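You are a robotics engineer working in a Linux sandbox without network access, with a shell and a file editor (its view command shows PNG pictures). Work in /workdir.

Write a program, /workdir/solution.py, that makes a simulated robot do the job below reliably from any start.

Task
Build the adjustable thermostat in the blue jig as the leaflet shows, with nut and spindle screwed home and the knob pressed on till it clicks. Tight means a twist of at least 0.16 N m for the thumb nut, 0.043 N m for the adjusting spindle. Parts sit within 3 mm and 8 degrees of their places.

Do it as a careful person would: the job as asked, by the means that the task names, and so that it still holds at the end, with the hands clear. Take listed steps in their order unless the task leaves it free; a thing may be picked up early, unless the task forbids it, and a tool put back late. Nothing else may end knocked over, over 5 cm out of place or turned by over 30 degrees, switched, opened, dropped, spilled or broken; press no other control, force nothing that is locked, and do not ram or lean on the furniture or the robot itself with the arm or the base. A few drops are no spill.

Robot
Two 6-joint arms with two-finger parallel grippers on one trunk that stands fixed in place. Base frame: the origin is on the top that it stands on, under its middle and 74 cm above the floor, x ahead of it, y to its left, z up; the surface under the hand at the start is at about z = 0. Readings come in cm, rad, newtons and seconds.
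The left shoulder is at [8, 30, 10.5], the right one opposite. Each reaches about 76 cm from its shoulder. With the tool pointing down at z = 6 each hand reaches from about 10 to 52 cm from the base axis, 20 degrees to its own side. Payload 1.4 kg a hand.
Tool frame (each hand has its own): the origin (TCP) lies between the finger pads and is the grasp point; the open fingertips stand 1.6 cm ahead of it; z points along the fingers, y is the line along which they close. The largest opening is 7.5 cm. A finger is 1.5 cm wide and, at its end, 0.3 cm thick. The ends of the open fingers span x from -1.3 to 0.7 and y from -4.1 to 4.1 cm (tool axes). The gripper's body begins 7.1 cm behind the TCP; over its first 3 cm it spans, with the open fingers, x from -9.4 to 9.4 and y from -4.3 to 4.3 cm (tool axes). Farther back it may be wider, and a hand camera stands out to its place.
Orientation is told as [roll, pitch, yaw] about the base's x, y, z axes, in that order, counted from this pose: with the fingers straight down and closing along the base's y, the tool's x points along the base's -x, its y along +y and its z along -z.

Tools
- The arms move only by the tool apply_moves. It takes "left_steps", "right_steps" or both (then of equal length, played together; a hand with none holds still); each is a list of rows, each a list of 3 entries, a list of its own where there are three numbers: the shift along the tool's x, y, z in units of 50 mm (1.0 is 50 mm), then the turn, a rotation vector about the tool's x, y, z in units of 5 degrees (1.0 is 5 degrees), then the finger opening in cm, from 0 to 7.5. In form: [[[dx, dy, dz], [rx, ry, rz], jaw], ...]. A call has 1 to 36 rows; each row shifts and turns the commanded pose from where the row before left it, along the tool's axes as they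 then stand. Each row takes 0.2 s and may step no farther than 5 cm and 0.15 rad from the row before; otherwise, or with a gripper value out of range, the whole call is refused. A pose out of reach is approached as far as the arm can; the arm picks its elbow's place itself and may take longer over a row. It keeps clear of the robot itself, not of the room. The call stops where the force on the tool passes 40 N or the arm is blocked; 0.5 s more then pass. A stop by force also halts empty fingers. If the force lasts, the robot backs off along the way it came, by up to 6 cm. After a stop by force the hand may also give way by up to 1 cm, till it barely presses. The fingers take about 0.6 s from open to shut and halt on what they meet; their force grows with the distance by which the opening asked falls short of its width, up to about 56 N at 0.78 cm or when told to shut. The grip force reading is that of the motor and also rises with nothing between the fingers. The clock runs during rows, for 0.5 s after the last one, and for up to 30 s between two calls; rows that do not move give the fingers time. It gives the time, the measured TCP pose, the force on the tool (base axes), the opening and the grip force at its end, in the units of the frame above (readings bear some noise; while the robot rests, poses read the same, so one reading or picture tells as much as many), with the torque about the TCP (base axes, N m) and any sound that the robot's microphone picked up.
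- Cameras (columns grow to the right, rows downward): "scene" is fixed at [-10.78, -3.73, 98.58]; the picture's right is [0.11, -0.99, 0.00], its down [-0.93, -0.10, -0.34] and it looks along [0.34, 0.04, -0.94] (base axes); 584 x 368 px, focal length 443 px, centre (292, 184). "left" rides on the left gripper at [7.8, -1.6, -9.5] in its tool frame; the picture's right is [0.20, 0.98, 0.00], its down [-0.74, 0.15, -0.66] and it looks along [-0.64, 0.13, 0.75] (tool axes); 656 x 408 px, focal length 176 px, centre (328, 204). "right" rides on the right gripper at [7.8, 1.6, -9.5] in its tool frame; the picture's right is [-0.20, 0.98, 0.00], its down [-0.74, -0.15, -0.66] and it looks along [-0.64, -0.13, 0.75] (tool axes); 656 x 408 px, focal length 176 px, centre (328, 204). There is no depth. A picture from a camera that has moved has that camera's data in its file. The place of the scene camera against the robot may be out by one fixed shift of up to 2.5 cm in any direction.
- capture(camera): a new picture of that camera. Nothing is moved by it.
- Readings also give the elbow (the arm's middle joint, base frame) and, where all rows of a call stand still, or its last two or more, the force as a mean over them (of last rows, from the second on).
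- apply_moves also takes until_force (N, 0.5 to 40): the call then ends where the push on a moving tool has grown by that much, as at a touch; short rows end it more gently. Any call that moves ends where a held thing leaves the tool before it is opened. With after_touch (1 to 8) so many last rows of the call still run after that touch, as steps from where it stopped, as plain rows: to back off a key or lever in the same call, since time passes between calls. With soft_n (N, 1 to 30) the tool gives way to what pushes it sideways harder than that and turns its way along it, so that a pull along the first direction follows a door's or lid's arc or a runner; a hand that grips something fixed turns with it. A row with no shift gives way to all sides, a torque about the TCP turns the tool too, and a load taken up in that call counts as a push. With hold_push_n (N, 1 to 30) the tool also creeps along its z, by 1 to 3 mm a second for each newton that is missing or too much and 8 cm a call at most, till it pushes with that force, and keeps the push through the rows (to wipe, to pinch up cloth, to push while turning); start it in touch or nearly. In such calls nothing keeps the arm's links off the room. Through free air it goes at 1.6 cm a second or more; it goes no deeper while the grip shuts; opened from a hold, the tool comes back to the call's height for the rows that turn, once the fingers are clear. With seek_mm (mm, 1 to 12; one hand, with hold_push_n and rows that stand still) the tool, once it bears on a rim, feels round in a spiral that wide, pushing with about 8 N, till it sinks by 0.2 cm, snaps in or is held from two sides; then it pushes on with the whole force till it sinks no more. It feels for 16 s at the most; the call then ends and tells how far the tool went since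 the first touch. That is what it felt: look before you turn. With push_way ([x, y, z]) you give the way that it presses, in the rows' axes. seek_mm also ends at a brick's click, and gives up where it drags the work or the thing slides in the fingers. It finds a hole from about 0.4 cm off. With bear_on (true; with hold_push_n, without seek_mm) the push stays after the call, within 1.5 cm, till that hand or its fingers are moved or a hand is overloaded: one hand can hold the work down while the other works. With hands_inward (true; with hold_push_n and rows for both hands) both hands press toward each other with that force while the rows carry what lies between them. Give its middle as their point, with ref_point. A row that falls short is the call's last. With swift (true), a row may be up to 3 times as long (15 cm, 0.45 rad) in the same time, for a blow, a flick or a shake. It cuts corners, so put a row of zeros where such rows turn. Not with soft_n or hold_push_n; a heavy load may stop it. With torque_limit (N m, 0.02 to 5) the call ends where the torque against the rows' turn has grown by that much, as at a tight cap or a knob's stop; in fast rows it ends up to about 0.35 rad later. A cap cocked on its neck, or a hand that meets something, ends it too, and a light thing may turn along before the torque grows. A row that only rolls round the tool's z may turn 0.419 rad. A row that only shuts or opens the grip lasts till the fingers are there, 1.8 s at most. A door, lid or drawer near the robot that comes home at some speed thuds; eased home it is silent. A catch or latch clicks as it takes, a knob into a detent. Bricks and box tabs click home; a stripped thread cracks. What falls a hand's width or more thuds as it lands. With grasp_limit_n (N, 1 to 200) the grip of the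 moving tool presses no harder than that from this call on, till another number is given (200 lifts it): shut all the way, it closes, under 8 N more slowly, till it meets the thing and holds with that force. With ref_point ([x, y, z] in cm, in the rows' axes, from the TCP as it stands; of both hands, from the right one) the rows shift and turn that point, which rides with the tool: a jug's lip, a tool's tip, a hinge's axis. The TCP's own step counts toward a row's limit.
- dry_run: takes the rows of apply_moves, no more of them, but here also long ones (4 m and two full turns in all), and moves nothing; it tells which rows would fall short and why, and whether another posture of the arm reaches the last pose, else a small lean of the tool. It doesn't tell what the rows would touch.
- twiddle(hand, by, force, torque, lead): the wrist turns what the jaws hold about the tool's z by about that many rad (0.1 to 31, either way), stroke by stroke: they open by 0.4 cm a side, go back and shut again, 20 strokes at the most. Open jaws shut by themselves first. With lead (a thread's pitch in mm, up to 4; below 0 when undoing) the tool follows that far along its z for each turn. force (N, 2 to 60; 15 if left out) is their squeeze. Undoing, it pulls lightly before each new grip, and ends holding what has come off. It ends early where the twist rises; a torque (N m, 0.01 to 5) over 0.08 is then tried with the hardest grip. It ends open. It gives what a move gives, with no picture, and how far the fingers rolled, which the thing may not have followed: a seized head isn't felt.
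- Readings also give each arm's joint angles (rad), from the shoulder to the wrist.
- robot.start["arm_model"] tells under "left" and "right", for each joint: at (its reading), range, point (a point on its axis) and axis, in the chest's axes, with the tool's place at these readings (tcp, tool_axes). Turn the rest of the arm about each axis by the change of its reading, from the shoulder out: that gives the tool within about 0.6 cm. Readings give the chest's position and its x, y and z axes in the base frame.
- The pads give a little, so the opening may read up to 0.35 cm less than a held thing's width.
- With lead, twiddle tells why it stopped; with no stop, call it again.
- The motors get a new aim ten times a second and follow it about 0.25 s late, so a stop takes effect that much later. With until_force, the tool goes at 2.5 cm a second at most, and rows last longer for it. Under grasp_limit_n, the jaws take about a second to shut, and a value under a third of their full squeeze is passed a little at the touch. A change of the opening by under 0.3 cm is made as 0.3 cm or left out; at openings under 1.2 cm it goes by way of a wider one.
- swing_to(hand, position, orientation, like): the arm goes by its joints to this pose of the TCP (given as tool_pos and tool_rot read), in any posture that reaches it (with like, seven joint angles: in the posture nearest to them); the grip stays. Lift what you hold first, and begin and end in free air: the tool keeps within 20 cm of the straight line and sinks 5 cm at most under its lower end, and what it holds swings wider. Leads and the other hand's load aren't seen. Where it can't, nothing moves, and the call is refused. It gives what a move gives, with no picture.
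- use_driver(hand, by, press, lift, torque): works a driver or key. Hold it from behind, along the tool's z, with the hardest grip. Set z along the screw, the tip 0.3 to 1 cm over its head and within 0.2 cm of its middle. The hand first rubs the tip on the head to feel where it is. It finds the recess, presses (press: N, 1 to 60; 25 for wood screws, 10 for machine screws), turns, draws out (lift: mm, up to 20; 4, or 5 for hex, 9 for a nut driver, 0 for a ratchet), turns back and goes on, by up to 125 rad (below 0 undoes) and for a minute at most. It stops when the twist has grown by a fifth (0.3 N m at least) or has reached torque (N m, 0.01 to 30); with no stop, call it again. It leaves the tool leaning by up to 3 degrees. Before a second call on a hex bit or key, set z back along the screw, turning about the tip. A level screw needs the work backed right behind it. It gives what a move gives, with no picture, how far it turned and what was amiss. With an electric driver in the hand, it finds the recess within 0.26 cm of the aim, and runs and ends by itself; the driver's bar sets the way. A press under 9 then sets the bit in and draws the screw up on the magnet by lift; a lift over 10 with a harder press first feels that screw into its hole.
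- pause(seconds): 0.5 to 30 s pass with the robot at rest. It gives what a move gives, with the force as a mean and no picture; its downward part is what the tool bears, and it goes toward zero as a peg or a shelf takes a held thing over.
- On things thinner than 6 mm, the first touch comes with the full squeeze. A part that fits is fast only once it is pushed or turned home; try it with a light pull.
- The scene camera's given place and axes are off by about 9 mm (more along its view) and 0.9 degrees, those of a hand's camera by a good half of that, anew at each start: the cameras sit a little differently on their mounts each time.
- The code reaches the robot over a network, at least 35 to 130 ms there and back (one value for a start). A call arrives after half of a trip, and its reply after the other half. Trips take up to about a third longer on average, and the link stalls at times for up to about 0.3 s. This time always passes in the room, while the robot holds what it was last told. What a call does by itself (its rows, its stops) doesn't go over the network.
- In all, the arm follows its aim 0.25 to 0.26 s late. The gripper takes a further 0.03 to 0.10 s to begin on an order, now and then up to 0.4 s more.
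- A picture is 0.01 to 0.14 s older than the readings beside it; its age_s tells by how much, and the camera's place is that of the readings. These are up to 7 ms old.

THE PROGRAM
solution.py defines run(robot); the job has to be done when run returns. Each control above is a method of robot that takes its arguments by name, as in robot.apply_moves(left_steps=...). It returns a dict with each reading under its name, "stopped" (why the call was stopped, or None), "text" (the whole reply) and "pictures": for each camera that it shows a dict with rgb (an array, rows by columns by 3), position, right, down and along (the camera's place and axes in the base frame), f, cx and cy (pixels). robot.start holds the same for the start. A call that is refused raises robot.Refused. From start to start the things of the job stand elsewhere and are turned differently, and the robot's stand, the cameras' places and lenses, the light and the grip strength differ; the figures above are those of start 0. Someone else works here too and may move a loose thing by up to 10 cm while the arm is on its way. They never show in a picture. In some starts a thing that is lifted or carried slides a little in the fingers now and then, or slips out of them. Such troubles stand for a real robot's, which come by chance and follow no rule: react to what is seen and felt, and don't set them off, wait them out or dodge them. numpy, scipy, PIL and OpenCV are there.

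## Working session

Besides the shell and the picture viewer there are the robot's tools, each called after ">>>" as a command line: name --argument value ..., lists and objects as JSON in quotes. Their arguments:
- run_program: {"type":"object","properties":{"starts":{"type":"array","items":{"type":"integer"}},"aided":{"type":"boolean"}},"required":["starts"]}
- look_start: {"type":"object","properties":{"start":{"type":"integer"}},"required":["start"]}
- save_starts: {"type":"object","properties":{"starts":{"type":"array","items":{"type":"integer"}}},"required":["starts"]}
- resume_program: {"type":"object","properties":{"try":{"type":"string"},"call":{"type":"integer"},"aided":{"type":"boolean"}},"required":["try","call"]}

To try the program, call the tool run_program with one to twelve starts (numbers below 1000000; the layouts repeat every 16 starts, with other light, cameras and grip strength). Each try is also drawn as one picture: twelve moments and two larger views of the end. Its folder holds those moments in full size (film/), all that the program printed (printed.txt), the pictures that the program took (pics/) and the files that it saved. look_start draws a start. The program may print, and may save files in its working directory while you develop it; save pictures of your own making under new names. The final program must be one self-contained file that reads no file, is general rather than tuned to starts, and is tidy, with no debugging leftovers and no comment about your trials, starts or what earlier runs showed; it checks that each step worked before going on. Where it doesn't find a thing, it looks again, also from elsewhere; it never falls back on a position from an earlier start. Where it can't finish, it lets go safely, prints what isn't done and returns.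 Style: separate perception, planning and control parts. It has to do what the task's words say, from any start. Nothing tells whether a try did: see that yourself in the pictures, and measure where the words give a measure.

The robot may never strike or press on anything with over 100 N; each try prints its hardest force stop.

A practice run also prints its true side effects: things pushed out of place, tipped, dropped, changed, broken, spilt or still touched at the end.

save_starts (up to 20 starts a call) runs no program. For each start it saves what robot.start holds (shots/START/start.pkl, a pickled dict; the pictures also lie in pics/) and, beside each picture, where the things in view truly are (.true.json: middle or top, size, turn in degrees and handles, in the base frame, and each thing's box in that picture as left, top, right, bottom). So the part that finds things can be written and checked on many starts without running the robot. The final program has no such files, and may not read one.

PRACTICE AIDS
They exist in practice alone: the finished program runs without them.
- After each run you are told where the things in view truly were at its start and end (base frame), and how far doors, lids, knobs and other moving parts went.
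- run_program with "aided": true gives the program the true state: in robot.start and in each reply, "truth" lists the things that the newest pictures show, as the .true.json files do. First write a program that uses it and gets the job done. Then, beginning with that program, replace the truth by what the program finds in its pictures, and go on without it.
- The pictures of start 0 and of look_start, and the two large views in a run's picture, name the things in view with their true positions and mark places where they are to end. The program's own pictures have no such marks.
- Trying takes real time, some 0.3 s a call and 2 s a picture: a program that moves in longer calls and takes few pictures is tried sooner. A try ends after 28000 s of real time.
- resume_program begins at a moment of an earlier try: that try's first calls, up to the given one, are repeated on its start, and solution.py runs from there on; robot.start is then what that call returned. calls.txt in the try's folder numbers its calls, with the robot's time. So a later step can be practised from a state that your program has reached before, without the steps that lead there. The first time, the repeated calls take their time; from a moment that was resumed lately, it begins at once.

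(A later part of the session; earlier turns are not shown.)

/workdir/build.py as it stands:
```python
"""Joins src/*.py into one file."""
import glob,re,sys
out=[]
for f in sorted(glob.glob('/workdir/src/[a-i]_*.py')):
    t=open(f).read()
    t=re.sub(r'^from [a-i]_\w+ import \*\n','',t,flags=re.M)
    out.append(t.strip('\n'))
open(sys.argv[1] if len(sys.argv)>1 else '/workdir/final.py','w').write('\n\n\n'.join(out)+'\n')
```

>>> run_program --starts '[0,2,3,5,7,9,12,14]' --aided true

```text
start 0: the program ran to its end; ended at 2687 s after 2172 calls; force stops 0; side effects: none; picture: runs/029_start0/film.png
truly, at the start (base frame, cm): thermostat bracket middle [39.5, 21.9, 2.1], turned 18.0 degrees; bimetal strip middle [25.4, 30.6, 1.8], turned -95.0 degrees; ceramic push pin middle [41.7, 2.5, 0.7], turned 40.0 degrees; ceramic spacer middle [31.2, -9.3, 1.9], turned -90.0 degrees; copper contact blade middle [30.6, 30.4, 1.6], turned -86.0 degrees; ceramic spacer middle [25.5, -8.9, 2.7], turned -93.0 degrees; brass contact blade middle [35.0, 31.1, 1.4], turned -91.0 degrees; ceramic spacer middle [25.5, -13.4, 2.7], turned -90.0 degrees; steel bridge middle [39.8, 31.7, 1.8], turned -88.0 degrees; washer middle [34.1, -5.9, 1.7], turned -85.0 degrees; red stop ring middle [30.3, -13.4, 2.6], turned -90.0 degrees; thumb nut middle [30.7, 19.0, 0.6], turned -135.0 degrees; adjusting spindle middle [37.9, 6.4, 0.9], turned 70.0 degrees; black knob middle [15.3, -11.0, 0.9], turned -88.0 degrees; stiff-lead thermostat middle [37.6, -31.2, 4.7], turned -84.0 degrees; stiff-lead thermostat middle [37.6, -37.3, 4.7], turned -103.0 degrees
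truly, at the end (base frame, cm): thermostat bracket middle [27.5, 11.0, 4.0], turned -90.0 degrees; bimetal strip middle [27.9, 11.2, 2.8], turned -79.0 degrees; ceramic spacer middle [31.2, -9.3, 1.9], turned -90.0 degrees; copper contact blade middle [30.6, 30.4, 1.6], turned -86.0 degrees; ceramic spacer middle [25.5, -8.9, 2.7], turned -93.0 degrees; brass contact blade middle [35.0, 31.1, 1.4], turned -91.0 degrees; ceramic spacer middle [25.5, -13.4, 2.7], turned -90.0 degrees; steel bridge middle [39.8, 31.7, 1.8], turned -88.0 degrees; red stop ring middle [30.3, -13.4, 2.6], turned -90.0 degrees; thumb nut middle [30.7, 19.0, 0.6], turned -135.0 degrees; adjusting spindle middle [37.9, 6.4, 0.9], turned 70.0 degrees; black knob middle [15.3, -11.0, 0.9], turned -88.0 degrees; thermostat leaflet middle [57.0, 19.5, 13.3], turned -93.0 degrees; stiff-lead thermostat middle [37.6, -31.2, 4.7], turned -84.0 degrees; stiff-lead thermostat middle [37.6, -37.3, 4.7], turned -103.0 degrees; stiff-lead thermostat middle [31.4, -31.1, 4.7], turned -77.0 degrees
Trying again to thread the pin on: the pin does not go onto the bimetal.
Trying again to thread the pin on: the pin does not go onto the bimetal.
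Trying again to fit the pin: the pin is not to be seen on its seat.
[2164 2543s] e 507, in persist
    if action():
       ~~~~~~^^
  File "/workdir/src/i_job.py", line 518, in <lambda>
    self.persist(f"fit the {step.name}", lambda: self.fit_part(step))
                                                 ~~~~~~~~~~~~~^^^^^^
  File "/workdir/harness.py", line 63, in g
    t=time.time(); r=f(self,*a,**k)
                     ~^^^^^^^^^^^^^
  File "/workdir/src/i_job.py", line 449, in fit_part
    part = self.locate(step.name)
  File "/workdir/src/i_job.py", line 198, in locate
    raise Failure(f"the {name} is nowhere to be seen")
i_job.Failure: the pin is nowhere to be seen

[2164 2543s] END 2 ['1.0', '1.0']

start 2: the program ran to its end; ended at 2389 s after 2371 calls; force stops 0; side effects: none; picture: runs/029_start2/film.png
truly, at the start (base frame, cm): thermostat bracket middle [12.1, 0.4, 2.1], turned 0.0 degrees; bimetal strip middle [20.4, 25.8, 1.8], turned -90.0 degrees; ceramic push pin middle [37.1, 17.5, 0.7], turned -155.0 degrees; square ceramic tube middle [23.5, 16.0, 1.0], turned -2.0 degrees; ceramic spacer middle [20.5, -9.6, 2.7], turned -90.0 degrees; copper contact blade middle [25.0, 25.7, 1.6], turned -85.0 degrees; ceramic spacer middle [20.5, -14.0, 2.7], turned -90.0 degrees; brass contact blade middle [30.4, 25.8, 1.4], turned -93.0 degrees; ceramic spacer middle [28.2, -14.1, 1.9], turned -73.0 degrees; steel bridge middle [34.5, 25.4, 1.8], turned -92.0 degrees; washer middle [24.2, -10.8, 1.7], turned -98.0 degrees; red stop ring middle [25.3, -18.4, 2.6], turned -90.0 degrees; adjusting spindle middle [37.2, -16.3, 0.9], turned 143.0 degrees; black knob middle [31.4, 4.2, 0.9], turned -24.0 degrees; stiff-lead thermostat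 middle [32.6, -36.2, 4.7], turned -84.0 degrees; stiff-lead thermostat middle [32.6, -42.3, 4.7], turned -103.0 degrees
truly, at the end (base frame, cm): thermostat bracket middle [22.5, 6.0, 4.0], turned -90.0 degrees; bimetal strip middle [22.5, 6.2, 2.8], turned -88.0 degrees; ceramic spacer middle [22.5, 8.1, 2.8], turned -130.0 degrees; copper contact blade middle [22.5, 7.8, 3.3], turned -90.0 degrees; brass contact blade middle [22.5, 7.3, 3.8], turned -90.0 degrees; ceramic spacer middle [22.4, 8.1, 4.3], turned 63.0 degrees; steel bridge middle [22.5, 5.6, 5.0], turned -90.0 degrees; red stop ring middle [22.4, 5.4, 7.6], turned 56.0 degrees; thumb nut middle [22.5, 8.1, 5.6], turned -101.0 degrees; adjusting spindle middle [22.5, 5.3, 6.6], turned -139.0 degrees; black knob middle [22.5, 5.4, 8.7], turned -40.0 degrees; stiff-lead thermostat middle [32.6, -36.2, 4.7], turned -84.0 degrees; thermostat leaflet middle [53.8, 11.9, 13.3], turned -96.0 degrees; stiff-lead thermostat middle [20.2, -36.0, 4.7], turned -94.0 degrees; stiff-lead thermostat middle [20.2, -42.5, 4.7], turned -78.0 degrees; sleeving leaflet middle [52.9, -65.0, 13.3], turned -90.0 degrees
Trying again to thread the spacer on: the spacer does not go onto the tube.
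Trying again to fit the washer: the washer is not where it was.
[2357 3480s] END 15 ['1.0', '1.0']

start 3: the program ran to its end; ended at 2249 s after 2311 calls; force stops 0; side effects: none; picture: runs/029_start3/film.png
truly, at the start (base frame, cm): thermostat bracket middle [41.6, -24.5, 2.1], turned -58.0 degrees; bimetal strip middle [20.9, 25.6, 1.8], turned -88.0 degrees; ceramic spacer middle [20.5, -9.6, 2.7], turned -90.0 degrees; copper contact blade middle [24.6, 26.8, 1.6], turned -86.0 degrees; ceramic spacer middle [27.2, -14.2, 1.9], turned -75.0 degrees; brass contact blade middle [28.2, 26.5, 1.4], turned -90.0 degrees; ceramic spacer middle [20.5, -18.4, 2.7], turned -90.0 degrees; steel bridge middle [34.3, 25.9, 1.8], turned -85.0 degrees; washer middle [25.3, -9.6, 2.5], turned -90.0 degrees; red stop ring middle [25.3, -18.4, 2.6], turned -90.0 degrees; thumb nut middle [14.4, -24.2, 0.6], turned 17.0 degrees; adjusting spindle middle [32.3, 15.4, 0.9], turned 85.0 degrees; black knob middle [9.4, 13.3, 0.9], turned 143.0 degrees; stiff-lead thermostat middle [32.6, -36.2, 4.7], turned -84.0 degrees; stiff-lead thermostat middle [32.6, -42.3, 4.7], turned -103.0 degrees; stiff-lead thermostat middle [26.4, -36.1, 4.7], turned -77.0 degrees
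truly, at the end (base frame, cm): thermostat bracket middle [22.5, 6.0, 4.0], turned -90.0 degrees; bimetal strip middle [22.5, 6.2, 2.8], turned -88.0 degrees; ceramic spacer middle [22.5, 8.1, 3.6], turned -150.0 degrees; copper contact blade middle [22.5, 7.9, 3.3], turned -91.0 degrees; ceramic spacer middle [22.5, 8.2, 4.3], turned 53.0 degrees; brass contact blade middle [22.5, 7.4, 3.8], turned -90.0 degrees; ceramic spacer middle [22.5, 8.1, 2.8], turned -57.0 degrees; steel bridge middle [22.4, 5.6, 5.0], turned -90.0 degrees; red stop ring middle [22.4, 5.3, 7.6], turned -162.0 degrees; thumb nut middle [22.5, 8.1, 5.6], turned -59.0 degrees; adjusting spindle middle [22.4, 5.3, 6.6], turned -43.0 degrees; black knob middle [22.4, 5.4, 8.7], turned 113.0 degrees; stiff-lead thermostat middle [26.4, -36.1, 4.7], turned -77.0 degrees; stiff-lead thermostat middle [26.4, -42.4, 4.7], turned -97.0 degrees; thermostat leaflet middle [49.4, 4.2, 13.3], turned -86.0 degrees; stiff-lead thermostat middle [20.2, -36.0, 4.7], turned -94.0 degrees
[2296 3089s] END 15 ['1.0', '1.0']

start 5: the program ran to its end; ended at 2272 s after 2301 calls; force stops 0; side effects: none; picture: runs/029_start5/film.png
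truly, at the start (base frame, cm): thermostat bracket middle [43.5, -3.5, 2.1], turned -86.0 degrees; bimetal strip middle [25.2, 20.7, 1.8], turned -91.0 degrees; ceramic spacer middle [25.5, -14.6, 2.7], turned -90.0 degrees; copper contact blade middle [29.8, 21.0, 1.6], turned -90.0 degrees; ceramic spacer middle [27.8, -18.7, 1.9], turned -96.0 degrees; brass contact blade middle [34.4, 20.9, 1.4], turned -92.0 degrees; ceramic spacer middle [34.8, -23.2, 1.9], turned -52.0 degrees; steel bridge middle [38.5, 21.3, 1.8], turned -84.0 degrees; washer middle [33.9, -18.7, 1.7], turned -76.0 degrees; red stop ring middle [30.3, -23.4, 2.6], turned -90.0 degrees; thumb nut middle [22.9, 10.3, 0.6], turned 13.0 degrees; adjusting spindle middle [39.3, 9.8, 0.9], turned -35.0 degrees; black knob middle [34.6, -4.3, 0.9], turned 62.0 degrees; stiff-lead thermostat middle [37.6, -41.2, 4.7], turned -84.0 degrees; stiff-lead thermostat middle [31.4, -41.1, 4.7], turned -77.0 degrees; stiff-lead thermostat middle [37.6, -47.3, 4.7], turned -103.0 degrees
truly, at the end (base frame, cm): thermostat bracket middle [27.5, 1.0, 4.0], turned -90.0 degrees; bimetal strip middle [27.6, 1.2, 2.8], turned -88.0 degrees; ceramic spacer middle [27.6, 3.0, 2.8], turned -136.0 degrees; copper contact blade middle [27.5, 2.8, 3.3], turned -91.0 degrees; ceramic spacer middle [27.5, 3.0, 4.3], turned 64.0 degrees; brass contact blade middle [27.6, 2.3, 3.8], turned -91.0 degrees; ceramic spacer middle [27.6, 3.0, 3.6], turned -111.0 degrees; steel bridge middle [27.5, 0.6, 5.0], turned -91.0 degrees; red stop ring middle [27.5, 0.3, 7.6], turned 56.0 degrees; thumb nut middle [27.5, 3.1, 5.6], turned 31.0 degrees; adjusting spindle middle [27.5, 0.3, 6.6], turned 78.0 degrees; black knob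 middle [27.5, 0.3, 8.7], turned 81.0 degrees; stiff-lead thermostat middle [37.6, -41.2, 4.7], turned -84.0 degrees; stiff-lead thermostat middle [31.4, -41.1, 4.7], turned -77.0 degrees; stiff-lead thermostat middle [25.2, -41.0, 4.7], turned -94.0 degrees; thermostat leaflet middle [60.8, 1.8, 13.3], turned -96.0 degrees
Trying again to fit the spindle: the spindle is not where it was.
[2287 2829s] END 15 ['1.0', '1.0']

start 7: the program ran to its end; ended at 2221 s after 1945 calls; force stops 0; side effects: none; picture: runs/029_start7/film.png
truly, at the start (base frame, cm): thermostat bracket middle [11.8, 5.9, 2.1], turned -4.0 degrees; bimetal strip middle [19.5, 20.5, 1.8], turned -84.0 degrees; ceramic push pin middle [37.0, 1.1, 0.7], turned -6.0 degrees; square ceramic tube middle [33.6, 14.5, 1.0], turned -137.0 degrees; ceramic spacer middle [20.5, -14.6, 2.7], turned -90.0 degrees; copper contact blade middle [23.2, 19.8, 1.6], turned -91.0 degrees; ceramic spacer middle [29.3, -22.0, 1.9], turned -92.0 degrees; brass contact blade middle [28.6, 21.5, 1.4], turned -90.0 degrees; ceramic spacer middle [23.7, -18.7, 1.9], turned -119.0 degrees; steel bridge middle [34.2, 22.0, 1.8], turned -86.0 degrees; washer middle [30.6, -16.8, 1.7], turned -107.0 degrees; red stop ring middle [25.3, -23.4, 2.6], turned -90.0 degrees; thumb nut middle [40.6, -19.8, 0.6], turned -171.0 degrees; adjusting spindle middle [16.5, -24.5, 0.9], turned 51.0 degrees; black knob middle [19.8, -32.4, 0.9], turned -50.0 degrees; stiff-lead thermostat middle [32.6, -41.2, 4.7], turned -84.0 degrees
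truly, at the end (base frame, cm): thermostat bracket middle [22.5, 1.0, 4.0], turned -90.0 degrees; bimetal strip middle [22.4, 1.3, 2.8], turned -91.0 degrees; ceramic push pin middle [22.4, -0.9, 3.2], turned 126.0 degrees; square ceramic tube middle [22.5, 3.1, 3.6], turned -92.0 degrees; ceramic spacer middle [22.5, 3.1, 4.4], turned 36.0 degrees; copper contact blade middle [22.5, 2.9, 3.3], turned -91.0 degrees; ceramic spacer middle [22.5, 3.1, 2.9], turned -149.0 degrees; brass contact blade middle [22.5, 2.4, 3.9], turned -92.0 degrees; ceramic spacer middle [22.5, 3.1, 3.6], turned 164.0 degrees; steel bridge middle [27.2, 6.6, 1.0], turned -124.0 degrees; washer middle [30.6, -16.8, 1.7], turned -107.0 degrees; red stop ring middle [25.3, -23.4, 2.6], turned -90.0 degrees; thumb nut middle [40.6, -19.8, 0.6], turned -171.0 degrees; adjusting spindle middle [16.5, -24.5, 0.9], turned 51.0 degrees; black knob middle [19.8, -32.4, 0.9], turned -50.0 degrees; stiff-lead thermostat middle [26.4, -41.1, 4.7], turned -77.0 degrees
Trying again to fit the bridge: the left arm was stopped: stopped in row 10 (left hand): the held thing left the tool; the commanded pose is now the measured one.
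[1942 1662s] 07, in persist
    if action():
       ~~~~~~^^
  File "/workdir/src/i_job.py", line 518, in <lambda>
    self.persist(f"fit the {step.name}", lambda: self.fit_part(step))
                                                 ~~~~~~~~~~~~~^^^^^^
  File "/workdir/harness.py", line 63, in g
    t=time.time(); r=f(self,*a,**k)
                     ~^^^^^^^^^^^^^
  File "/workdir/src/i_job.py", line 449, in fit_part
    part = self.locate(step.name)
  File "/workdir/src/i_job.py", line 198, in locate
    raise Failure(f"the {name} is nowhere to be seen")
i_job.Failure: the bridge is nowhere to be seen

[1942 1662s] END 9 ['1.0', '1.0']

start 9: the program ran to its end; ended at 3785 s after 3720 calls; force stops 0; side effects: none; picture: runs/029_start9/film.png
truly, at the start (base frame, cm): thermostat bracket middle [1.9, 10.0, 2.1], turned 148.0 degrees; bimetal strip middle [19.4, 35.8, 1.8], turned -83.0 degrees; square ceramic tube middle [38.7, -11.7, 1.0], turned -129.0 degrees; ceramic spacer middle [20.5, 0.4, 2.7], turned -90.0 degrees; copper contact blade middle [25.2, 34.9, 1.6], turned -93.0 degrees; ceramic spacer middle [22.9, -3.6, 1.9], turned -97.0 degrees; brass contact blade middle [28.8, 36.0, 1.4], turned -88.0 degrees; ceramic spacer middle [20.6, -8.5, 2.7], turned -95.0 degrees; steel bridge middle [34.5, 36.5, 1.8], turned -84.0 degrees; washer middle [26.6, -2.9, 1.7], turned -87.0 degrees; red stop ring middle [25.3, -8.4, 2.6], turned -90.0 degrees; thumb nut middle [31.2, -18.3, 0.6], turned 124.0 degrees; adjusting spindle middle [37.0, 6.5, 0.9], turned -153.0 degrees; black knob middle [9.3, 0.3, 0.9], turned -96.0 degrees; thermostat leaflet middle [52.1, 24.6, 13.3], turned -88.0 degrees; stiff-lead thermostat middle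 [32.6, -32.3, 4.7], turned -103.0 degrees
truly, at the end (base frame, cm): thermostat bracket middle [21.0, 16.1, 4.3], turned -98.0 degrees; bimetal strip middle [21.1, 16.4, 3.1], turned -97.0 degrees; square ceramic tube middle [38.7, -11.7, 1.0], turned -129.0 degrees; ceramic spacer middle [20.5, 0.4, 2.7], turned -90.0 degrees; copper contact blade middle [25.2, 34.9, 1.6], turned -93.0 degrees; ceramic spacer middle [22.9, -3.6, 1.9], turned -97.0 degrees; brass contact blade middle [28.8, 36.0, 1.4], turned -88.0 degrees; ceramic spacer middle [20.6, -8.5, 2.7], turned -95.0 degrees; steel bridge middle [34.5, 36.5, 1.8], turned -84.0 degrees; washer middle [26.6, -2.9, 1.7], turned -87.0 degrees; red stop ring middle [25.3, -8.4, 2.6], turned -90.0 degrees; thumb nut middle [36.5, -17.3, 0.6], turned 133.0 degrees; adjusting spindle middle [37.0, 6.5, 0.9], turned -153.0 degrees; black knob middle [9.3, 0.3, 0.9], turned -96.0 degrees; thermostat leaflet middle [52.1, 24.6, 13.3], turned -88.0 degrees; stiff-lead thermostat middle [32.6, -32.3, 4.7], turned -103.0 degrees
Trying again to thread the bracket on: the bracket does not go onto the jig.
Trying again to thread the bracket on: the bracket does not go onto the jig.
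Trying again to fit the bracket: the bracket does not go onto the jig.
Trying again to thread the bracket on: the bracket does not go onto the jig.
Trying again to thread the bracket on: the bracket does not go onto the jig.
Trying again to fit the bracket: the bracket does not go onto the jig.
Trying again to thread the bracket on: the bracket does not go onto the jig.
Trying again to thread the bracket on: the bracket does not go onto the jig.
Trying again to fit the bracket: the bracket does not go onto the jig.
Trying again to thread the pin on: the pin does not go onto the bimetal.
Trying again to thread the pin on: the pin does not go onto the bimetal.
Trying again to fit the pin: the pin is not to be seen on its seat.
[3717 3200s] e 507, in persist
    if action():
       ~~~~~~^^
  File "/workdir/src/i_job.py", line 518, in <lambda>
    self.persist(f"fit the {step.name}", lambda: self.fit_part(step))
                                                 ~~~~~~~~~~~~~^^^^^^
  File "/workdir/harness.py", line 63, in g
    t=time.time(); r=f(self,*a,**k)
                     ~^^^^^^^^^^^^^
  File "/workdir/src/i_job.py", line 449, in fit_part
    part = self.locate(step.name)
  File "/workdir/src/i_job.py", line 198, in locate
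    raise Failure(f"the {name} is nowhere to be seen")
i_job.Failure: the pin is nowhere to be seen

[3717 3200s] END 2 ['1.6', '1.0']

start 12: the program ran to its end; ended at 2079 s after 2303 calls; force stops 0; side effects: none; picture: runs/029_start12/film.png
truly, at the start (base frame, cm): thermostat bracket middle [13.9, 14.2, 2.1], turned -22.0 degrees; bimetal strip middle [19.2, 24.1, 1.7], turned -88.0 degrees; square ceramic tube middle [40.4, 15.5, 1.0], turned -71.0 degrees; ceramic spacer middle [24.3, -13.5, 1.9], turned -86.0 degrees; copper contact blade middle [22.9, 26.5, 1.6], turned -86.0 degrees; ceramic spacer middle [20.5, -14.0, 2.7], turned -90.0 degrees; brass contact blade middle [29.2, 25.8, 1.4], turned -90.0 degrees; ceramic spacer middle [31.3, -13.9, 1.9], turned -63.0 degrees; steel bridge middle [32.9, 26.4, 1.8], turned -87.0 degrees; red stop ring middle [25.3, -18.4, 2.6], turned -90.0 degrees; thumb nut middle [35.3, -2.1, 0.6], turned 121.0 degrees; adjusting spindle middle [13.9, -5.5, 0.9], turned 155.0 degrees; black knob middle [33.5, -25.1, 0.9], turned -126.0 degrees; stiff-lead thermostat middle [32.6, -36.2, 4.7], turned -84.0 degrees; stiff-lead thermostat middle [32.6, -42.3, 4.7], turned -103.0 degrees; stiff-lead thermostat middle [26.4, -36.1, 4.7], turned -77.0 degrees
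truly, at the end (base frame, cm): thermostat bracket middle [22.5, 6.0, 4.0], turned -90.0 degrees; bimetal strip middle [22.4, 6.2, 2.8], turned -90.0 degrees; ceramic push pin middle [22.5, 3.9, 3.2], turned -112.0 degrees; ceramic spacer middle [22.5, 8.0, 3.6], turned -134.0 degrees; copper contact blade middle [22.5, 7.8, 3.3], turned -90.0 degrees; ceramic spacer middle [22.4, 8.0, 2.8], turned 67.0 degrees; brass contact blade middle [22.5, 7.3, 3.8], turned -90.0 degrees; ceramic spacer middle [22.5, 8.0, 4.3], turned 72.0 degrees; steel bridge middle [22.4, 5.6, 5.0], turned -90.0 degrees; washer middle [22.4, 8.1, 4.9], turned 160.0 degrees; red stop ring middle [22.4, 5.3, 7.6], turned -60.0 degrees; thumb nut middle [22.5, 8.1, 5.6], turned -15.0 degrees; adjusting spindle middle [22.4, 5.3, 6.6], turned -132.0 degrees; black knob middle [22.4, 5.3, 8.7], turned -82.0 degrees; stiff-lead thermostat middle [26.4, -36.1, 4.7], turned -77.0 degrees; thermostat leaflet middle [53.3, -4.8, 13.3], turned -87.0 degrees
Trying again to fit the bracket: the bracket is not where it was.
[2289 3053s] END 15 ['1.0', '1.0']

start 14: the program ran to its end; ended at 2320 s after 2326 calls; force stops 0; side effects: none; picture: runs/029_start14/film.png
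truly, at the start (base frame, cm): thermostat bracket middle [39.3, -5.3, 2.1], turned 77.0 degrees; bimetal strip middle [24.3, 20.3, 1.8], turned -91.0 degrees; ceramic push pin middle [27.2, -35.7, 0.7], turned 1.0 degrees; ceramic spacer middle [25.5, -14.6, 2.7], turned -90.0 degrees; copper contact blade middle [29.7, 20.6, 1.6], turned -89.0 degrees; ceramic spacer middle [35.3, -21.4, 1.9], turned -100.0 degrees; brass contact blade middle [33.7, 21.1, 1.4], turned -93.0 degrees; ceramic spacer middle [31.1, -18.5, 1.9], turned -89.0 degrees; steel bridge middle [38.0, 21.3, 1.8], turned -96.0 degrees; washer middle [36.1, -15.4, 1.7], turned -107.0 degrees; red stop ring middle [30.3, -23.4, 2.6], turned -90.0 degrees; thumb nut middle [17.1, -14.2, 0.6], turned 88.0 degrees; adjusting spindle middle [41.7, -20.1, 0.9], turned 5.0 degrees; black knob middle [32.4, 3.0, 0.9], turned -165.0 degrees; stiff-lead thermostat middle [37.6, -41.2, 4.7], turned -84.0 degrees; stiff-lead thermostat middle [31.4, -41.1, 4.7], turned -77.0 degrees
truly, at the end (base frame, cm): thermostat bracket middle [27.5, 1.0, 4.0], turned -90.0 degrees; brass contact blade middle [27.5, 2.4, 3.8], turned -91.0 degrees; steel bridge middle [27.5, 0.6, 5.0], turned -90.0 degrees; red stop ring middle [27.5, 0.4, 7.6], turned 71.0 degrees; thumb nut middle [27.5, 3.1, 5.6], turned -29.0 degrees; adjusting spindle middle [27.5, 0.3, 6.6], turned -72.0 degrees; black knob middle [27.5, 0.3, 8.7], turned -144.0 degrees; stiff-lead thermostat middle [37.6, -41.2, 4.7], turned -84.0 degrees; stiff-lead thermostat middle [31.4, -41.1, 4.7], turned -77.0 degrees; stiff-lead thermostat middle [25.2, -41.0, 4.7], turned -94.0 degrees; thermostat leaflet middle [59.4, -5.2, 13.3], turned -100.0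 degrees
[2311 2823s] END 15 ['1.0', '1.0']
```

```bash
cd /workdir
sed -n '/DONE bimetal/,$p' runs/029_start0/log.txt | grep -v "route\|objection" | cut -c1-230 | head -150
```

```text
[435 358s] DONE bimetal T[27.5, 11.2, 2.8] -91/0 z[2.4, 3.1] T[27.5, 11.0, 4.0] -90/0 z[1.9, 6.1]
[435 358s] CHECKPOINT 2 call 435
[461 367s] transfer pin [42.09  2.61  0.  ] 2.7s 20 0 0.62 left contact [0.1  0.06 0.69] toolz [ 0.43  0.25 -0.87] toolx [0.75 0.43 0.5 ] [ 0.   -0.87  0.49]
[467 372s]   look55 pin=1.00/7 jig=0.79/325 l[-1.4 0.3 -0.9|4 3 2] part [0.0 -0.1 -0.0|0 -0 0] sig [0.4 0.5 0.1|4 4 0]
[469 374s]   settle True 2 [-10.4 -0.4 22.2|-1 3 3] -> [-0.3 -0.4 1.5|1 -1 -1]
[470 374s]   look56 pin=0.80/15 jig=0.85/323 l[-0.9 -0.1 -0.2|1 1 4] part [-0.1 0.0 0.0|-0 0 0] sig [0.3 0.4 0.1|4 4 0]
[471 375s]   settle True 1 [-3.9 -0.4 9.5|-0 -2 -5] -> [-0.4 -0.4 1.3|-7 -6 4]
[472 376s]   look57 pin=1.00/19 jig=0.84/341 l[-0.4 0.2 -0.2|1 0 -1] part [0.1 -0.1 -0.0|0 -0 0] sig [0.3 0.3 0.1|4 4 0]
[474 377s]   settle True 2 [-3.5 -0.5 7.6|-8 -6 5] -> [-0.5 -0.1 -0.2|1 6 0]
[475 377s]   look58 pin=0.85/20 jig=0.82/316 l[0.5 -0.3 0.2|1 1 -0] part [0.1 0.0 -0.0|-0 0 -0] sig [0.2 0.3 0.1|4 4 0]
[476 378s]   settle True 1 [-1.0 0.2 -0.3|-1 5 1] -> [-0.4 -0.2 -0.3|-0 9 -3]
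[477 379s]   look59 pin=0.95/20 jig=0.82/315 l[-0.0 -0.1 0.0|-1 -0 0] part [0.0 -0.0 -0.0|-0 0 0] sig [0.2 0.3 0.1|4 4 0]
[478 380s] shut 0.28 25.70
[479 380s]   look60 pin=1.00/4 jig=0.81/314  l[0.1 -0.0 -0.0|-0 -0 0] part [0.2 0.1 0.0|-1 4 1] sig [0.4 0.3 0.6|27 28 19]
[481 382s]   settle False 2 [1.7 -0.0 -3.1|-0 -0 -0] -> [1.4 0.4 -2.8|1 0 14]
[483 384s]   settle True 2 [3.6 0.4 -6.7|1 0 14] -> [-0.1 -0.3 -2.0|11 -6 -2]
[484 385s] PICKED pin left 0.28 unseen
[490 400s] viewpoint right 0.5s [27.83  9.04  3.25] [-19.07  -9.56   5.35]
[494 406s]   look61 pin=0.71/14 jig=0.97/441  l[-1.8 0.9 0.2|-0 0 -2] r[2.6 1.5 0.7|-2 6 3] part [0.1 0.1 0.0|1 3 1] sig [0.4 0.3 0.6|26 27 19]
[496 409s]   settle True 2 [1.5 2.1 -13.1|12 -8 5] -> [-0.3 -0.6 -0.0|3 -9 75]
[498 411s]   look62 pin=0.71/14 jig=0.96/445  l[-0.5 0.4 0.3|-1 0 -0] r[-0.0 0.0 0.1|0 0 -0] part [-0.0 -0.0 -0.0|0 -1 -0] sig [0.3 0.2 0.6|26 26 19]
[500 412s]   look63 pin=0.71/14 jig=0.96/443  l[-0.0 0.0 0.0|0 0 0] r[-0.0 0.0 -0.0|-0 0 0] part [-0.0 -0.0 -0.0|0 -2 -0] sig [0.4 0.3 0.6|27 29 20]
[505 417s]   settle True 5 [-0.2 0.0 -4.5|3 -6 76] -> [0.4 -0.0 -0.6|11 -14 82]
[507 418s]   look64 pin=0.71/14 jig=0.94/447  l[-0.4 0.2 0.0|-1 -0 0] r[-0.1 0.3 0.1|-1 -0 0] part [-0.1 -0.0 0.0|-1 -1 -0] sig [0.4 0.3 0.6|27 29 20]
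[515 428s]   settle False 8 [0.7 0.4 -9.3|12 -13 83] -> [-1.3 -0.8 -2.1|-0 -2 76]
[517 429s]   look65 pin=0.64/14 jig=0.94/453  l[-0.5 0.3 0.1|1 -0 0] r[-0.0 0.1 -0.0|-0 0 -0] part [-0.0 0.0 -0.1|0 -1 -0] sig [0.3 0.2 0.5|26 28 20]
[525 439s]   settle False 8 [-1.1 -0.4 -1.7|-2 -1 75] -> [-1.0 -0.8 -1.4|6 -2 69]
[527 440s]   look66 pin=0.64/14 jig=0.93/449  l[-0.3 0.1 -0.1|0 1 -1] r[0.1 -0.4 0.1|0 0 0] part [-0.0 0.0 0.1|-1 -1 -1] sig [0.3 0.2 0.5|26 28 20]
[535 457s]   settle False 8 [-0.8 -0.5 -9.3|7 -0 69] -> [-3.6 -2.3 -10.1|2 23 78]
[537 458s]   look67 pin=0.60/15 jig=0.95/447  l[-0.9 0.4 -0.4|0 2 -2] r[-0.0 0.2 -0.1|2 -0 1] part [-0.0 -0.0 0.1|-2 -2 -1] sig [0.3 0.2 0.4|25 27 20]
[545 474s]   settle False 8 [-2.9 -1.5 -10.0|3 28 77] -> [-4.3 -2.0 -10.5|10 44 87]
[547 476s]   look68 pin=1.00/15 jig=0.93/441  l[-0.5 0.2 -0.2|-0 2 -1] r[0.2 0.2 -0.1|-1 1 -1] part [-0.0 0.0 0.0|-3 -4 -2] sig [0.3 0.2 0.4|25 26 20]
[555 491s]   settle False 8 [-3.9 -1.7 -10.6|13 50 88] -> [-4.8 -2.2 -11.2|-0 59 100]
[557 493s]   look69 pin=0.80/15 jig=0.94/443  l[-0.4 0.4 0.0|-1 2 -0] r[-0.0 0.1 -0.1|-0 -0 0] part [-0.1 0.0 0.1|-2 -2 -1] sig [0.3 0.2 0.4|25 25 20]
[565 510s]   settle False 8 [-4.7 -1.7 -11.1|2 63 101] -> [-5.8 -1.8 -11.2|9 71 107]
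[567 511s]   look70 pin=0.86/14 jig=0.94/445  l[-0.6 -0.0 -0.3|1 1 -2] r[0.0 -0.0 -0.1|-0 0 0] part [-0.0 0.0 0.0|-2 -2 -1] sig [0.3 0.2 0.3|24 24 20]
[575 528s]   settle False 8 [-5.2 -1.6 -11.2|12 74 106] -> [-4.9 -2.7 -11.1|3 41 93]
[577 529s]   look71 pin=0.93/14 jig=0.94/445  l[-0.8 0.3 -0.1|1 4 -1] r[0.0 -0.0 0.0|-0 0 0] part [-0.0 -0.0 0.0|-0 -2 -0] sig [0.3 0.2 0.3|23 23 19]
[585 544s]   settle False 8 [-4.3 -2.1 -10.9|1 46 92] -> [-4.2 -3.6 -11.4|-12 49 94]
[587 546s]   look72 pin=0.93/14 jig=0.94/445  l[-0.5 0.1 -0.1|1 1 -1] r[0.0 -0.1 0.1|2 -0 0] part [-0.0 -0.0 0.0|0 -1 -0] sig [0.3 0.2 0.3|22 22 19]
[591 557s]   settle False 4 [-3.8 -3.3 -15.6|-13 51 93] -> [-5.3 -5.3 -15.4|-11 58 105]
[593 558s]   look73 pin=0.77/13 jig=0.95/461  l[-0.2 0.3 -0.3|1 4 -1] r[-0.0 -0.0 0.0|0 -0 0] part [-0.0 -0.0 0.0|1 -1 0] sig [0.3 0.3 0.3|23 23 22]
[593 558s] LOWER pin False 1.81
[601 573s]   settle False 8 [-5.3 -4.3 -7.8|-16 62 108] -> [-3.7 -2.8 -7.3|-17 14 81]
[603 575s]   look74 pin=0.92/13 jig=0.94/447  l[-1.0 0.1 0.4|-3 0 0] r[-0.1 -0.1 0.0|0 0 0] part [-0.0 -0.0 -0.0|0 -1 -0] sig [0.3 0.3 0.3|22 23 22]
[605 576s]   look75 pin=0.92/13 jig=0.95/445  l[-0.0 0.0 0.0|0 0 0] r[0.0 -0.0 -0.0|-0 0 -0] part [-0.1 -0.0 -0.1|1 -1 0] sig [0.4 0.3 0.5|26 27 25]
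[613 594s]   settle False 8 [-2.8 -3.1 -9.7|-12 18 81] -> [-3.3 -3.2 -9.6|-1 23 91]
[615 596s]   look76 pin=0.77/13 jig=0.94/445  l[-0.4 -0.2 -0.2|1 -0 -1] r[0.1 0.2 -0.1|-2 0 -0] part [-0.0 -0.0 -0.0|1 0 0] sig [0.3 0.3 0.4|25 26 25]
[623 616s]   settle False 8 [-2.7 -3.1 -9.6|-0 23 89] -> [-3.0 -3.7 -9.9|-10 23 82]
[625 618s]   look77 pin=0.92/13 jig=0.93/449  l[-0.3 0.2 0.0|-0 2 -1] r[0.0 -0.0 -0.0|-0 -0 -0] part [-0.0 -0.0 -0.0|0 1 0] sig [0.3 0.3 0.4|25 26 24]
[633 633s]   settle False 8 [-2.9 -3.3 -9.7|-9 24 83] -> [-3.2 -3.6 -10.0|-6 30 81]
[635 635s]   look78 pin=0.85/13 jig=0.94/447  l[-0.2 0.1 0.0|0 -0 1] r[0.2 0.1 0.2|-0 -0 -0] part [-0.0 -0.0 0.0|-0 1 0] sig [0.3 0.3 0.4|24 25 24]
[643 651s]   settle False 8 [-3.1 -3.4 -10.0|-6 29 82] -> [-3.7 -4.1 -10.7|-19 34 80]
[645 652s]   look79 pin=0.79/14 jig=0.94/447  l[-0.6 0.1 0.1|-1 1 -1] r[0.0 0.0 0.0|-0 -0 -0] part [0.0 0.0 0.1|1 -1 0] sig [0.3 0.3 0.4|23 24 24]
[653 670s]   settle False 8 [-3.3 -3.8 -10.4|-19 37 79] -> [-3.9 -4.1 -10.1|1 44 83]
[655 672s]   look80 pin=0.86/14 jig=0.94/446  l[-0.2 0.3 -0.3|2 1 -2] r[0.0 -0.0 -0.0|-0 0 -0] part [-0.0 -0.0 0.1|-0 1 0] sig [0.3 0.2 0.4|23 24 24]
[663 689s]   settle False 8 [-3.7 -3.7 -10.3|-1 44 81] -> [-4.0 -3.9 -10.8|-7 42 79]
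[665 691s]   look81 pin=0.86/14 jig=0.94/448  l[-0.4 -0.1 0.3|-0 2 0] r[0.0 0.0 -0.0|0 0 -0] part [-0.0 0.0 0.0|-0 1 0] sig [0.3 0.2 0.3|23 24 24]
[669 700s]   settle False 4 [-3.8 -3.9 -14.9|-8 43 79] -> [-4.7 -5.2 -15.5|-26 48 113]
[671 702s]   look82 pin=0.77/13 jig=0.94/464  l[-0.6 -0.2 -0.4|0 1 -1] r[-0.0 -0.0 -0.0|0 -0 -0] part [-0.0 -0.0 0.0|0 0 0] sig [0.3 0.3 0.4|24 25 26]
[671 702s] LOWER pin False 1.80
[679 712s]   settle False 8 [-4.0 -4.7 -7.7|-29 49 115] -> [-2.5 -3.3 -7.0|-12 11 83]
[681 714s]   look83 pin=0.73/15 jig=0.95/458  l[-0.9 0.4 0.2|1 -0 -2] r[-0.0 -0.0 -0.0|0 -0 0] part [0.0 0.0 0.0|1 -1 0] sig [0.3 0.3 0.4|24 25 26]
[683 715s]   look84 pin=0.73/15 jig=0.95/459  l[-0.0 0.0 0.0|0 0 0] r[0.0 -0.0 0.0|-0 -0 -0] part [0.0 0.0 0.0|2 -1 0] sig [0.4 0.3 0.5|27 29 29]
[691 732s]   settle False 8 [-1.6 -2.6 -9.8|-12 13 78] -> [-2.6 -3.8 -10.6|-15 25 88]
[693 733s]   look85 pin=0.86/14 jig=0.94/476  l[-0.8 0.1 -0.1|-1 0 0] r[0.0 0.1 0.0|-0 0 -0] part [-0.0 -0.0 0.0|-0 1 0] sig [0.4 0.3 0.5|26 28 29]
[701 750s]   settle False 8 [-2.0 -3.3 -10.3|-13 25 89] -> [-3.3 -3.9 -10.5|-3 36 83]
[703 751s]   look86 pin=0.86/14 jig=0.95/475  l[-0.7 0.1 -0.2|2 1 -1] r[0.0 0.0 0.0|0 0 -0] part [-0.0 0.0 0.1|0 -0 0] sig [0.3 0.3 0.5|26 27 29]
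[711 769s]   settle False 8 [-2.8 -3.5 -10.5|-5 36 82] -> [-3.2 -3.9 -10.8|-0 42 81]
[713 770s]   look87 pin=0.86/14 jig=0.94/467  l[-0.3 0.3 0.1|-1 2 -0] r[0.0 -0.0 -0.0|0 -0 -0] part [0.0 0.0 0.0|1 -1 0] sig [0.3 0.3 0.4|25 27 29]
[721 788s]   settle False 8 [-3.1 -3.5 -10.6|-2 44 81] -> [-3.6 -3.9 -10.9|-12 45 79]
[723 789s]   look88 pin=0.92/13 jig=0.95/466  l[-0.5 0.1 -0.1|0 3 -0] r[0.0 -0.0 0.0|0 -0 -0] part [0.0 0.0 0.0|-0 1 0] sig [0.3 0.3 0.4|25 26 29]
[731 807s]   settle False 8 [-3.3 -3.7 -10.8|-14 47 79] -> [-3.7 -4.3 -11.6|-30 44 81]
[733 809s]   look89 pin=0.69/13 jig=0.95/470  l[-0.5 0.1 0.1|-0 2 -1] r[-0.1 -0.0 -0.0|0 0 0] part [-0.0 -0.0 0.0|1 0 0] sig [0.3 0.3 0.3|24 26 29]
[741 825s]   settle False 8 [-3.4 -4.0 -11.3|-30 46 81] -> [-3.8 -3.8 -11.0|4 53 82]
[743 826s]   look90 pin=0.54/13 jig=0.96/466  l[-0.3 0.1 0.1|1 -0 -1] r[-0.0 -0.1 0.1|2 -0 1] part [-0.0 -0.0 -0.0|0 1 0] sig [0.3 0.3 0.3|24 26 29]
[747 836s]   settle False 4 [-3.6 -3.7 -15.2|4 52 80] -> [-3.7 -5.0 -15.9|-32 43 115]
[749 838s]   look91 pin=0.75/12 jig=0.96/468  l[-0.5 0.2 -0.1|-0 2 3] r[-0.0 -0.0 0.0|0 0 0] part [-0.0 -0.0 -0.0|0 1 0] sig [0.4 0.3 0.4|26 27 31]
[749 838s] LOWER pin False 1.83
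[757 849s]   settle False 8 [-3.5 -4.3 -8.0|-35 43 119] -> [-2.8 -3.0 -7.7|-21 14 72]
[759 853s]   look92 pin=0.92/13 jig=0.95/476  l[-0.5 -0.1 0.3|-1 0 -2] r[0.0 -0.0 0.0|0 0 0] part [-0.0 0.0 0.0|-0 1 0] sig [0.3 0.3 0.4|25 26 31]
[761 855s]   look93 pin=0.92/13 jig=0.95/477  l[-0.0 -0.0 0.0|-0 0 -0] r[0.0 0.0 -0.0|0 0 0] part [-0.0 -0.0 0.1|-0 1 0] sig [0.4 0.4 0.4|28 30 33]
[769 871s]   settle False 8 [-3.0 -3.9 -10.6|-19 14 70] -> [-3.5 -4.3 -10.4|-3 9 99]
[771 873s]   look94 pin=0.91/11 jig=0.95/469  l[-0.3 -0.0 -0.3|1 2 -0] r[0.0 0.1 0.0|0 0 0] part [-0.0 0.0 0.1|-0 1 0] sig [0.4 0.4 0.4|28 29 33]
[779 889s]   settle False 8 [-3.2 -4.1 -10.6|-4 10 97] -> [-3.3 -4.0 -10.7|-16 8 74]
[781 891s]   look95 pin=0.92/12 jig=0.95/474  l[-0.4 0.1 0.1|-1 1 -1] r[-0.0 -0.0 -0.0|0 -0 0] part [-0.0 0.0 -0.0|-2 1 -0] sig [0.4 0.3 0.4|27 29 33]
[789 908s]   settle False 8 [-3.1 -3.8 -10.5|-13 9 73] -> [-3.6 -4.1 -10.8|-12 10 71]
[791 909s]   look96 pin=0.92/12 jig=0.96/475  l[-0.6 -0.0 0.0|-0 -0 -1] r[0.0 -0.0 -0.0|0 0 0] part [-0.0 0.0 -0.0|-2 2 -0] sig [0.3 0.3 0.4|27 29 33]
[799 926s]   settle False 8 [-3.0 -3.9 -10.4|-9 9 70] -> [-3.4 -3.9 -10.6|-9 5 79]
[801 928s]   look97 pin=0.75/12 jig=0.95/475  l[-0.5 -0.1 -0.1|1 1 -1] r[0.0 -0.0 -0.0|0 0 0] part [-0.0 0.0 0.0|-1 1 0] sig [0.3 0.3 0.4|26 28 33]
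[809 945s]   settle False 8 [-2.9 -3.9 -10.5|-8 5 78] -> [-3.2 -4.2 -10.6|-7 -1 96]
[811 946s]   look98 pin=0.92/13 jig=0.96/474  l[-0.4 -0.0 -0.1|-1 1 -1] r[0.0 0.0 -0.0|0 -0 -0] part [-0.0 0.0 0.0|-2 1 -0] sig [0.3 0.3 0.3|26 28 33]
[819 963s]   settle False 8 [-2.8 -4.1 -10.5|-4 -0 95] -> [-3.2 -4.1 -10.9|-9 3 78]
[821 964s]   look99 pin=0.92/13 jig=0.96/476  l[-0.8 0.1 0.2|-0 1 -3] r[0.0 0.0 -0.0|-1 -0 -0] part [-0.0 0.0 0.0|-2 1 -0] sig [0.3 0.3 0.3|25 28 33]
[825 973s]   settle False 4 [-2.7 -3.8 -14.7|-6 4 76] -> [-3.1 -4.7 -15.0|-18 5 92]
[827 975s]   look100 pin=0.92/13 jig=0.96/474  l[-0.5 0.2 -0.3|-0 0 2] r[0.0 -0.0 -0.0|-0 -0 -0] part [-0.0 0.0 0.0|-1 1 0] sig [0.4 0.3 0.4|26 29 34]
[827 975s] LOWER pin False 1.76
[835 985s]   settle False 8 [-2.6 -4.4 -7.2|-17 3 95] -> [-2.7 -3.9 -7.7|-21 5 68]
[837 987s]   look101 pin=0.92/13 jig=0.96/478  l[-0.4 0.1 0.4|-0 0 -1] r[-0.0 -0.0 0.0|0 0 0] part [-0.0 0.0 0.0|-0 1 0] sig [0.3 0.3 0.3|25 28 34]
[839 988s]   look102 pin=0.92/13 jig=0.95/478  l[-0.0 0.0 0.0|0 0 0] r[0.0 0.0 0.0|-0 0 -0] part [-0.0 0.0 0.0|-0 1 0] sig [0.4 0.4 0.4|28 31 36]
[847 1007s]   settle False 8 [-2.4 -3.1 -10.5|-19 2 67] -> [-2.8 -3.2 -10.3|-5 4 81]
[849 1008s]   look103 pin=0.85/13 jig=0.94/476  l[-0.2 -0.1 -0.3|1 1 -1] r[0.0 -0.0 -0.0|-0 0 -0] part [-0.0 0.0 0.0|-1 1 -0] sig [0.4 0.3 0.4|28 30 36]
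[857 1026s]   settle False 8 [-2.4 -3.1 -10.4|-5 3 78] -> [-3.0 -3.9 -10.6|-4 1 92]
[859 1028s]   look104 pin=0.85/13 jig=0.94/472  l[-0.5 0.1 -0.1|-2 1 1] r[0.0 0.0 0.0|0 -0 -0] part [-0.0 -0.0 0.0|-1 1 0] sig [0.3 0.3 0.4|27 29 36]
[867 1045s]   settle False 8 [-2.7 -3.6 -10.6|-3 3 93] -> [-3.2 -3.8 -10.8|-8 4 81]
[869 1047s]   look105 pin=0.85/13 jig=0.94/470  l[-0.6 0.1 -0.0|1 2 -1] r[0.0 -0.0 -0.0|-0 0 -0] part [-0.0 0.0 0.0|-1 1 -0] sig [0.3 0.3 0.3|26 28 36]
[877 1065s]   settle False 8 [-2.8 -3.5 -10.6|-8 4 80] -> [-3.4 -3.7 -11.0|-15 7 72]
[879 1067s]   look106 pin=0.85/13 jig=0.95/469  l[-0.7 -0.0 0.0|-0 1 -2] r[-0.0 0.0 0.0|0 0 0] part [-0.0 -0.0 0.0|-1 1 0] sig [0.3 0.3 0.3|26 28 36]
[887 1085s]   settle False 8 [-2.9 -3.5 -10.7|-14 7 71] -> [-3.5 -3.9 -10.9|-11 5 87]
[889 1087s]   look107 pin=0.85/13 jig=0.96/468  l[-0.5 0.0 -0.1|1 1 -0] r[0.0 -0.0 -0.0|0 -0 -0] part [-0.0 0.0 0.0|-0 0 0] sig [0.3 0.3 0.3|26 27 36]
[897 1105s]   settle False 8 [-3.0 -3.7 -10.8|-12 5 87] -> [-3.4 -3.9 -11.0|-11 2 100]
[899 1107s]   look108 pin=0.85/13 jig=0.95/467  l[-0.6 -0.1 0.0|0 1 -1] r[0.0 0.1 0.0|-0 -0 -0] part [-0.0 0.0 0.0|-0 0 0] sig [0.3 0.3 0.3|25 27 36]
[903 1117s]   settle False 4 [-2.9 -3.8 -15.1|-11 2 98] -> [-4.0 -4.6 -15.4|-13 11 106]
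[905 1119s]   look109 pin=0.85/13 jig=0.95/466  l[-0.5 0.1 -0.4|1 2 -2] r[0.0 -0.0 0.0|0 -0 0] part [0.0 0.0 -0.0|-1 0 -0] sig [0.3 0.3 0.3|26 28 37]
[905 1119s] LOWER pin False 1.81
[913 1131s]   settle False 8 [-3.1 -4.7 -7.8|-12 13 104] -> [-2.4 -4.2 -8.6|-21 9 78]
[915 1133s]   look110 pin=0.92/13 jig=0.93/475  l[-0.6 0.2 0.6|-1 0 0] r[0.0 -0.1 0.1|-0 -0 0] part [-0.0 -0.0 -0.0|1 0 0] sig [0.3 0.3 0.3|26 27 37]
[917 1134s]   look111 pin=0.92/13 jig=0.93/473  l[-0.0 0.0 0.0|0 0 0] r[0.0 0.0 -0.0|-0 -0 -0] part [-0.0 -0.0 -0.1|1 -0 0] sig [0.4 0.4 0.5|28 31 39]
[925 1153s]   settle False 8 [-1.9 -5.4 -10.9|-19 9 82] -> [-3.0 -5.4 -10.9|-12 8 91]
[927 1154s]   look112 pin=0.92/13 jig=0.93/466  l[-0.5 -0.2 -0.2|-0 2 -1] r[0.0 0.0 -0.0|-0 0 -0] part [-0.0 -0.0 -0.0|-1 2 0] sig [0.4 0.3 0.4|28 30 39]
[935 1173s]   settle False 8 [-2.3 -5.4 -10.8|-13 7 86] -> [-2.6 -6.0 -11.2|-22 6 74]
[937 1175s]   look113 pin=0.92/13 jig=0.94/464  l[-0.5 0.1 0.1|-0 1 1] r[0.0 0.0 -0.0|0 -0 0] part [0.0 -0.0 -0.0|0 1 0] sig [0.3 0.3 0.4|27 29 39]
[945 1192s]   settle False 8 [-2.3 -5.8 -10.9|-24 6 75] -> [-2.6 -5.8 -10.7|-15 2 88]
[947 1194s]   look114 pin=0.85/13 jig=0.95/466  l[0.0 0.0 -0.1|-1 1 1] r[-0.0 0.0 -0.0|0 0 -0] part [-0.0 -0.0 -0.0|-1 1 -0] sig [0.3 0.3 0.3|26 28 39]
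[955 1211s]   settle False 8 [-2.6 -5.7 -10.7|-16 1 89] -> [-2.7 -5.8 -11.0|-18 1 82]
[957 1213s]   look115 pin=0.85/13 jig=0.92/465  l[-0.5 0.2 0.1|-0 0 -1] r[-0.0 0.0 -0.0|0 0 0] part [-0.0 -0.0 0.0|-2 1 -0] sig [0.3 0.3 0.3|26 28 39]
[965 1232s]   settle False 8 [-2.4 -5.5 -10.7|-17 -0 81] -> [-2.9 -5.4 -11.1|-14 0 77]
[967 1234s]   look116 pin=0.85/13 jig=0.93/468  l[-0.6 -0.2 0.1|1 -0 -1] r[-0.0 0.0 0.0|0 -0 0] part [-0.0 -0.0 0.0|-2 1 -0] sig [0.3 0.3 0.3|25 27 39]
[975 1251s]   settle False 8 [-2.4 -5.4 -10.8|-13 -2 75] -> [-2.7 -5.4 -11.0|-11 -2 75]
[977 1253s]   look117 pin=0.77/13 jig=0.92/467  l[-0.5 -0.0 0.1|-0 1 0] r[-0.0 -0.0 0.0|-0 0 0] part [-0.0 -0.0 0.0|-1 0 -0] sig [0.3 0.3 0.3|24 27 39]
[981 1263s]   settle False 4 [-2.3 -5.3 -15.0|-12 -3 75] -> [-3.1 -6.0 -15.5|-23 -1 81]
[983 1264s]   look118 pin=0.92/13 jig=0.93/458  l[-0.5 0.1 -0.1|0 3 -0] r[-0.0 0.0 0.0|-0 -0 -0] part [0.0 0.0 -0.0|1 0 0] sig [0.3 0.3 0.4|26 28 41]
[983 1264s] LOWER pin False 1.80
[991 1277s]   settle False 8 [-2.8 -5.8 -7.6|-25 2 80] -> [-3.1 -5.0 -7.9|-25 10 65]
[993 1278s]   look119 pin=0.85/13 jig=0.90/468  l[-0.6 -0.0 0.2|-0 1 0] r[0.0 -0.1 -0.0|0 0 0] part [-0.0 -0.0 -0.0|-1 0 -0] sig [0.3 0.3 0.3|25 27 41]
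[995 1280s]   look120 pin=0.85/13 jig=0.91/466  l[0.0 0.0 0.0|0 -0 0] r[0.0 0.0 -0.0|-0 -0 -0] part [-0.0 -0.0 -0.0|-1 1 -0] sig [0.4 0.4 0.4|28 31 42]
[1000 1291s]   settle True 2 [1.8 -0.1 -3.0|-0 -0 -0] -> [-0.3 -0.3 -0.8|-12 3 -17]
[1002 1293s]   settle False 2 [2.1 -0.4 -4.6|-12 3 -17] -> [-1.0 -1.0 -0.9|-25 13 1]
[1007 1296s] viewpoint right 0.5s [27.64  9.03  3.29] [-14.49 -14.6    5.73]
[1011 1303s]   look121 pin=0.85/20 jig=0.96/571 HELD[-5 -1 -1|2/2] l[-0.8 0.5 0.9|-1 -2 0] r[1.7 1.5 0.6|-2 0 1] part [-0.0 0.0 -0.0|3 0 0] sig [0.4 0.3 0.4|27 30 42]
[1015 1309s]   settle True 4 [-2.7 2.5 -19.8|-22 -7 4] -> [-0.5 -0.0 -0.1|10 -14 37]
[1017 1310s]   look122 pin=0.80/20 jig=0.97/560 HELD[-4 -2 -1|1/1] l[-0.7 0.1 -0.2|1 -0 -1] r[0.1 0.1 -0.1|0 2 1] part [-0.0 -0.0 -0.0|-0 0 -0] sig [0.4 0.2 0.4|25 30 42]
[1019 1312s]   look123 pin=0.75/20 jig=0.97/566 HELD[-4 -2 -1|1/1] l[0.0 0.0 0.0|0 -0 0] r[-0.0 0.0 -0.0|0 0 0] part [-0.0 -0.0 -0.0|1 1 0] sig [0.4 0.2 0.5|26 32 43]
[1021 1315s]   settle True 2 [0.1 0.6 -4.8|8 -15 36] -> [0.1 -0.3 -0.5|2 -9 61]
[1023 1317s]   look124 pin=0.74/19 jig=0.98/560 HELD[-4 -2 -1|1/1] l[-0.5 -0.0 0.2|-2 0 -1] r[-0.0 -0.1 0.1|1 0 0] part [-0.0 -0.1 -0.3|-7 2 -1] sig [0.4 0.2 0.4|23 31 43]
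[1029 1325s]   settle True 6 [0.4 0.1 -8.8|10 -10 62] -> [-0.2 -0.2 -0.3|5 -7 50]
[1031 1327s]   look125 pin=0.78/18 jig=0.98/572 HELD[-4 -2 -1|1/1] l[-0.8 0.1 0.2|0 -1 -2] r[0.2 0.2 0.2|-2 1 -0] part [-0.0 -0.1 -0.1|-1 1 0] sig [0.4 0.2 0.3|22 30 43]
[1039 1339s]   settle False 8 [0.3 0.2 -7.0|7 -9 48] -> [-1.9 -0.7 -4.0|14 -13 49]
[1041 1341s]   look126 pin=0.88/17 jig=0.96/566 HELD[-5 -1 -1|1/1] l[-0.1 -0.1 -0.2|-1 -0 -1] r[0.1 0.1 -0.1|-0 -1 -0] part [-0.0 -0.0 -0.1|0 1 0] sig [0.4 0.1 0.3|21 30 43]
[1041 1341s] MOVED bracket [ 27.5  11.    4.  -90.    0. ] -> [ 27.5  10.9   4.2 -90.    3. ]
```

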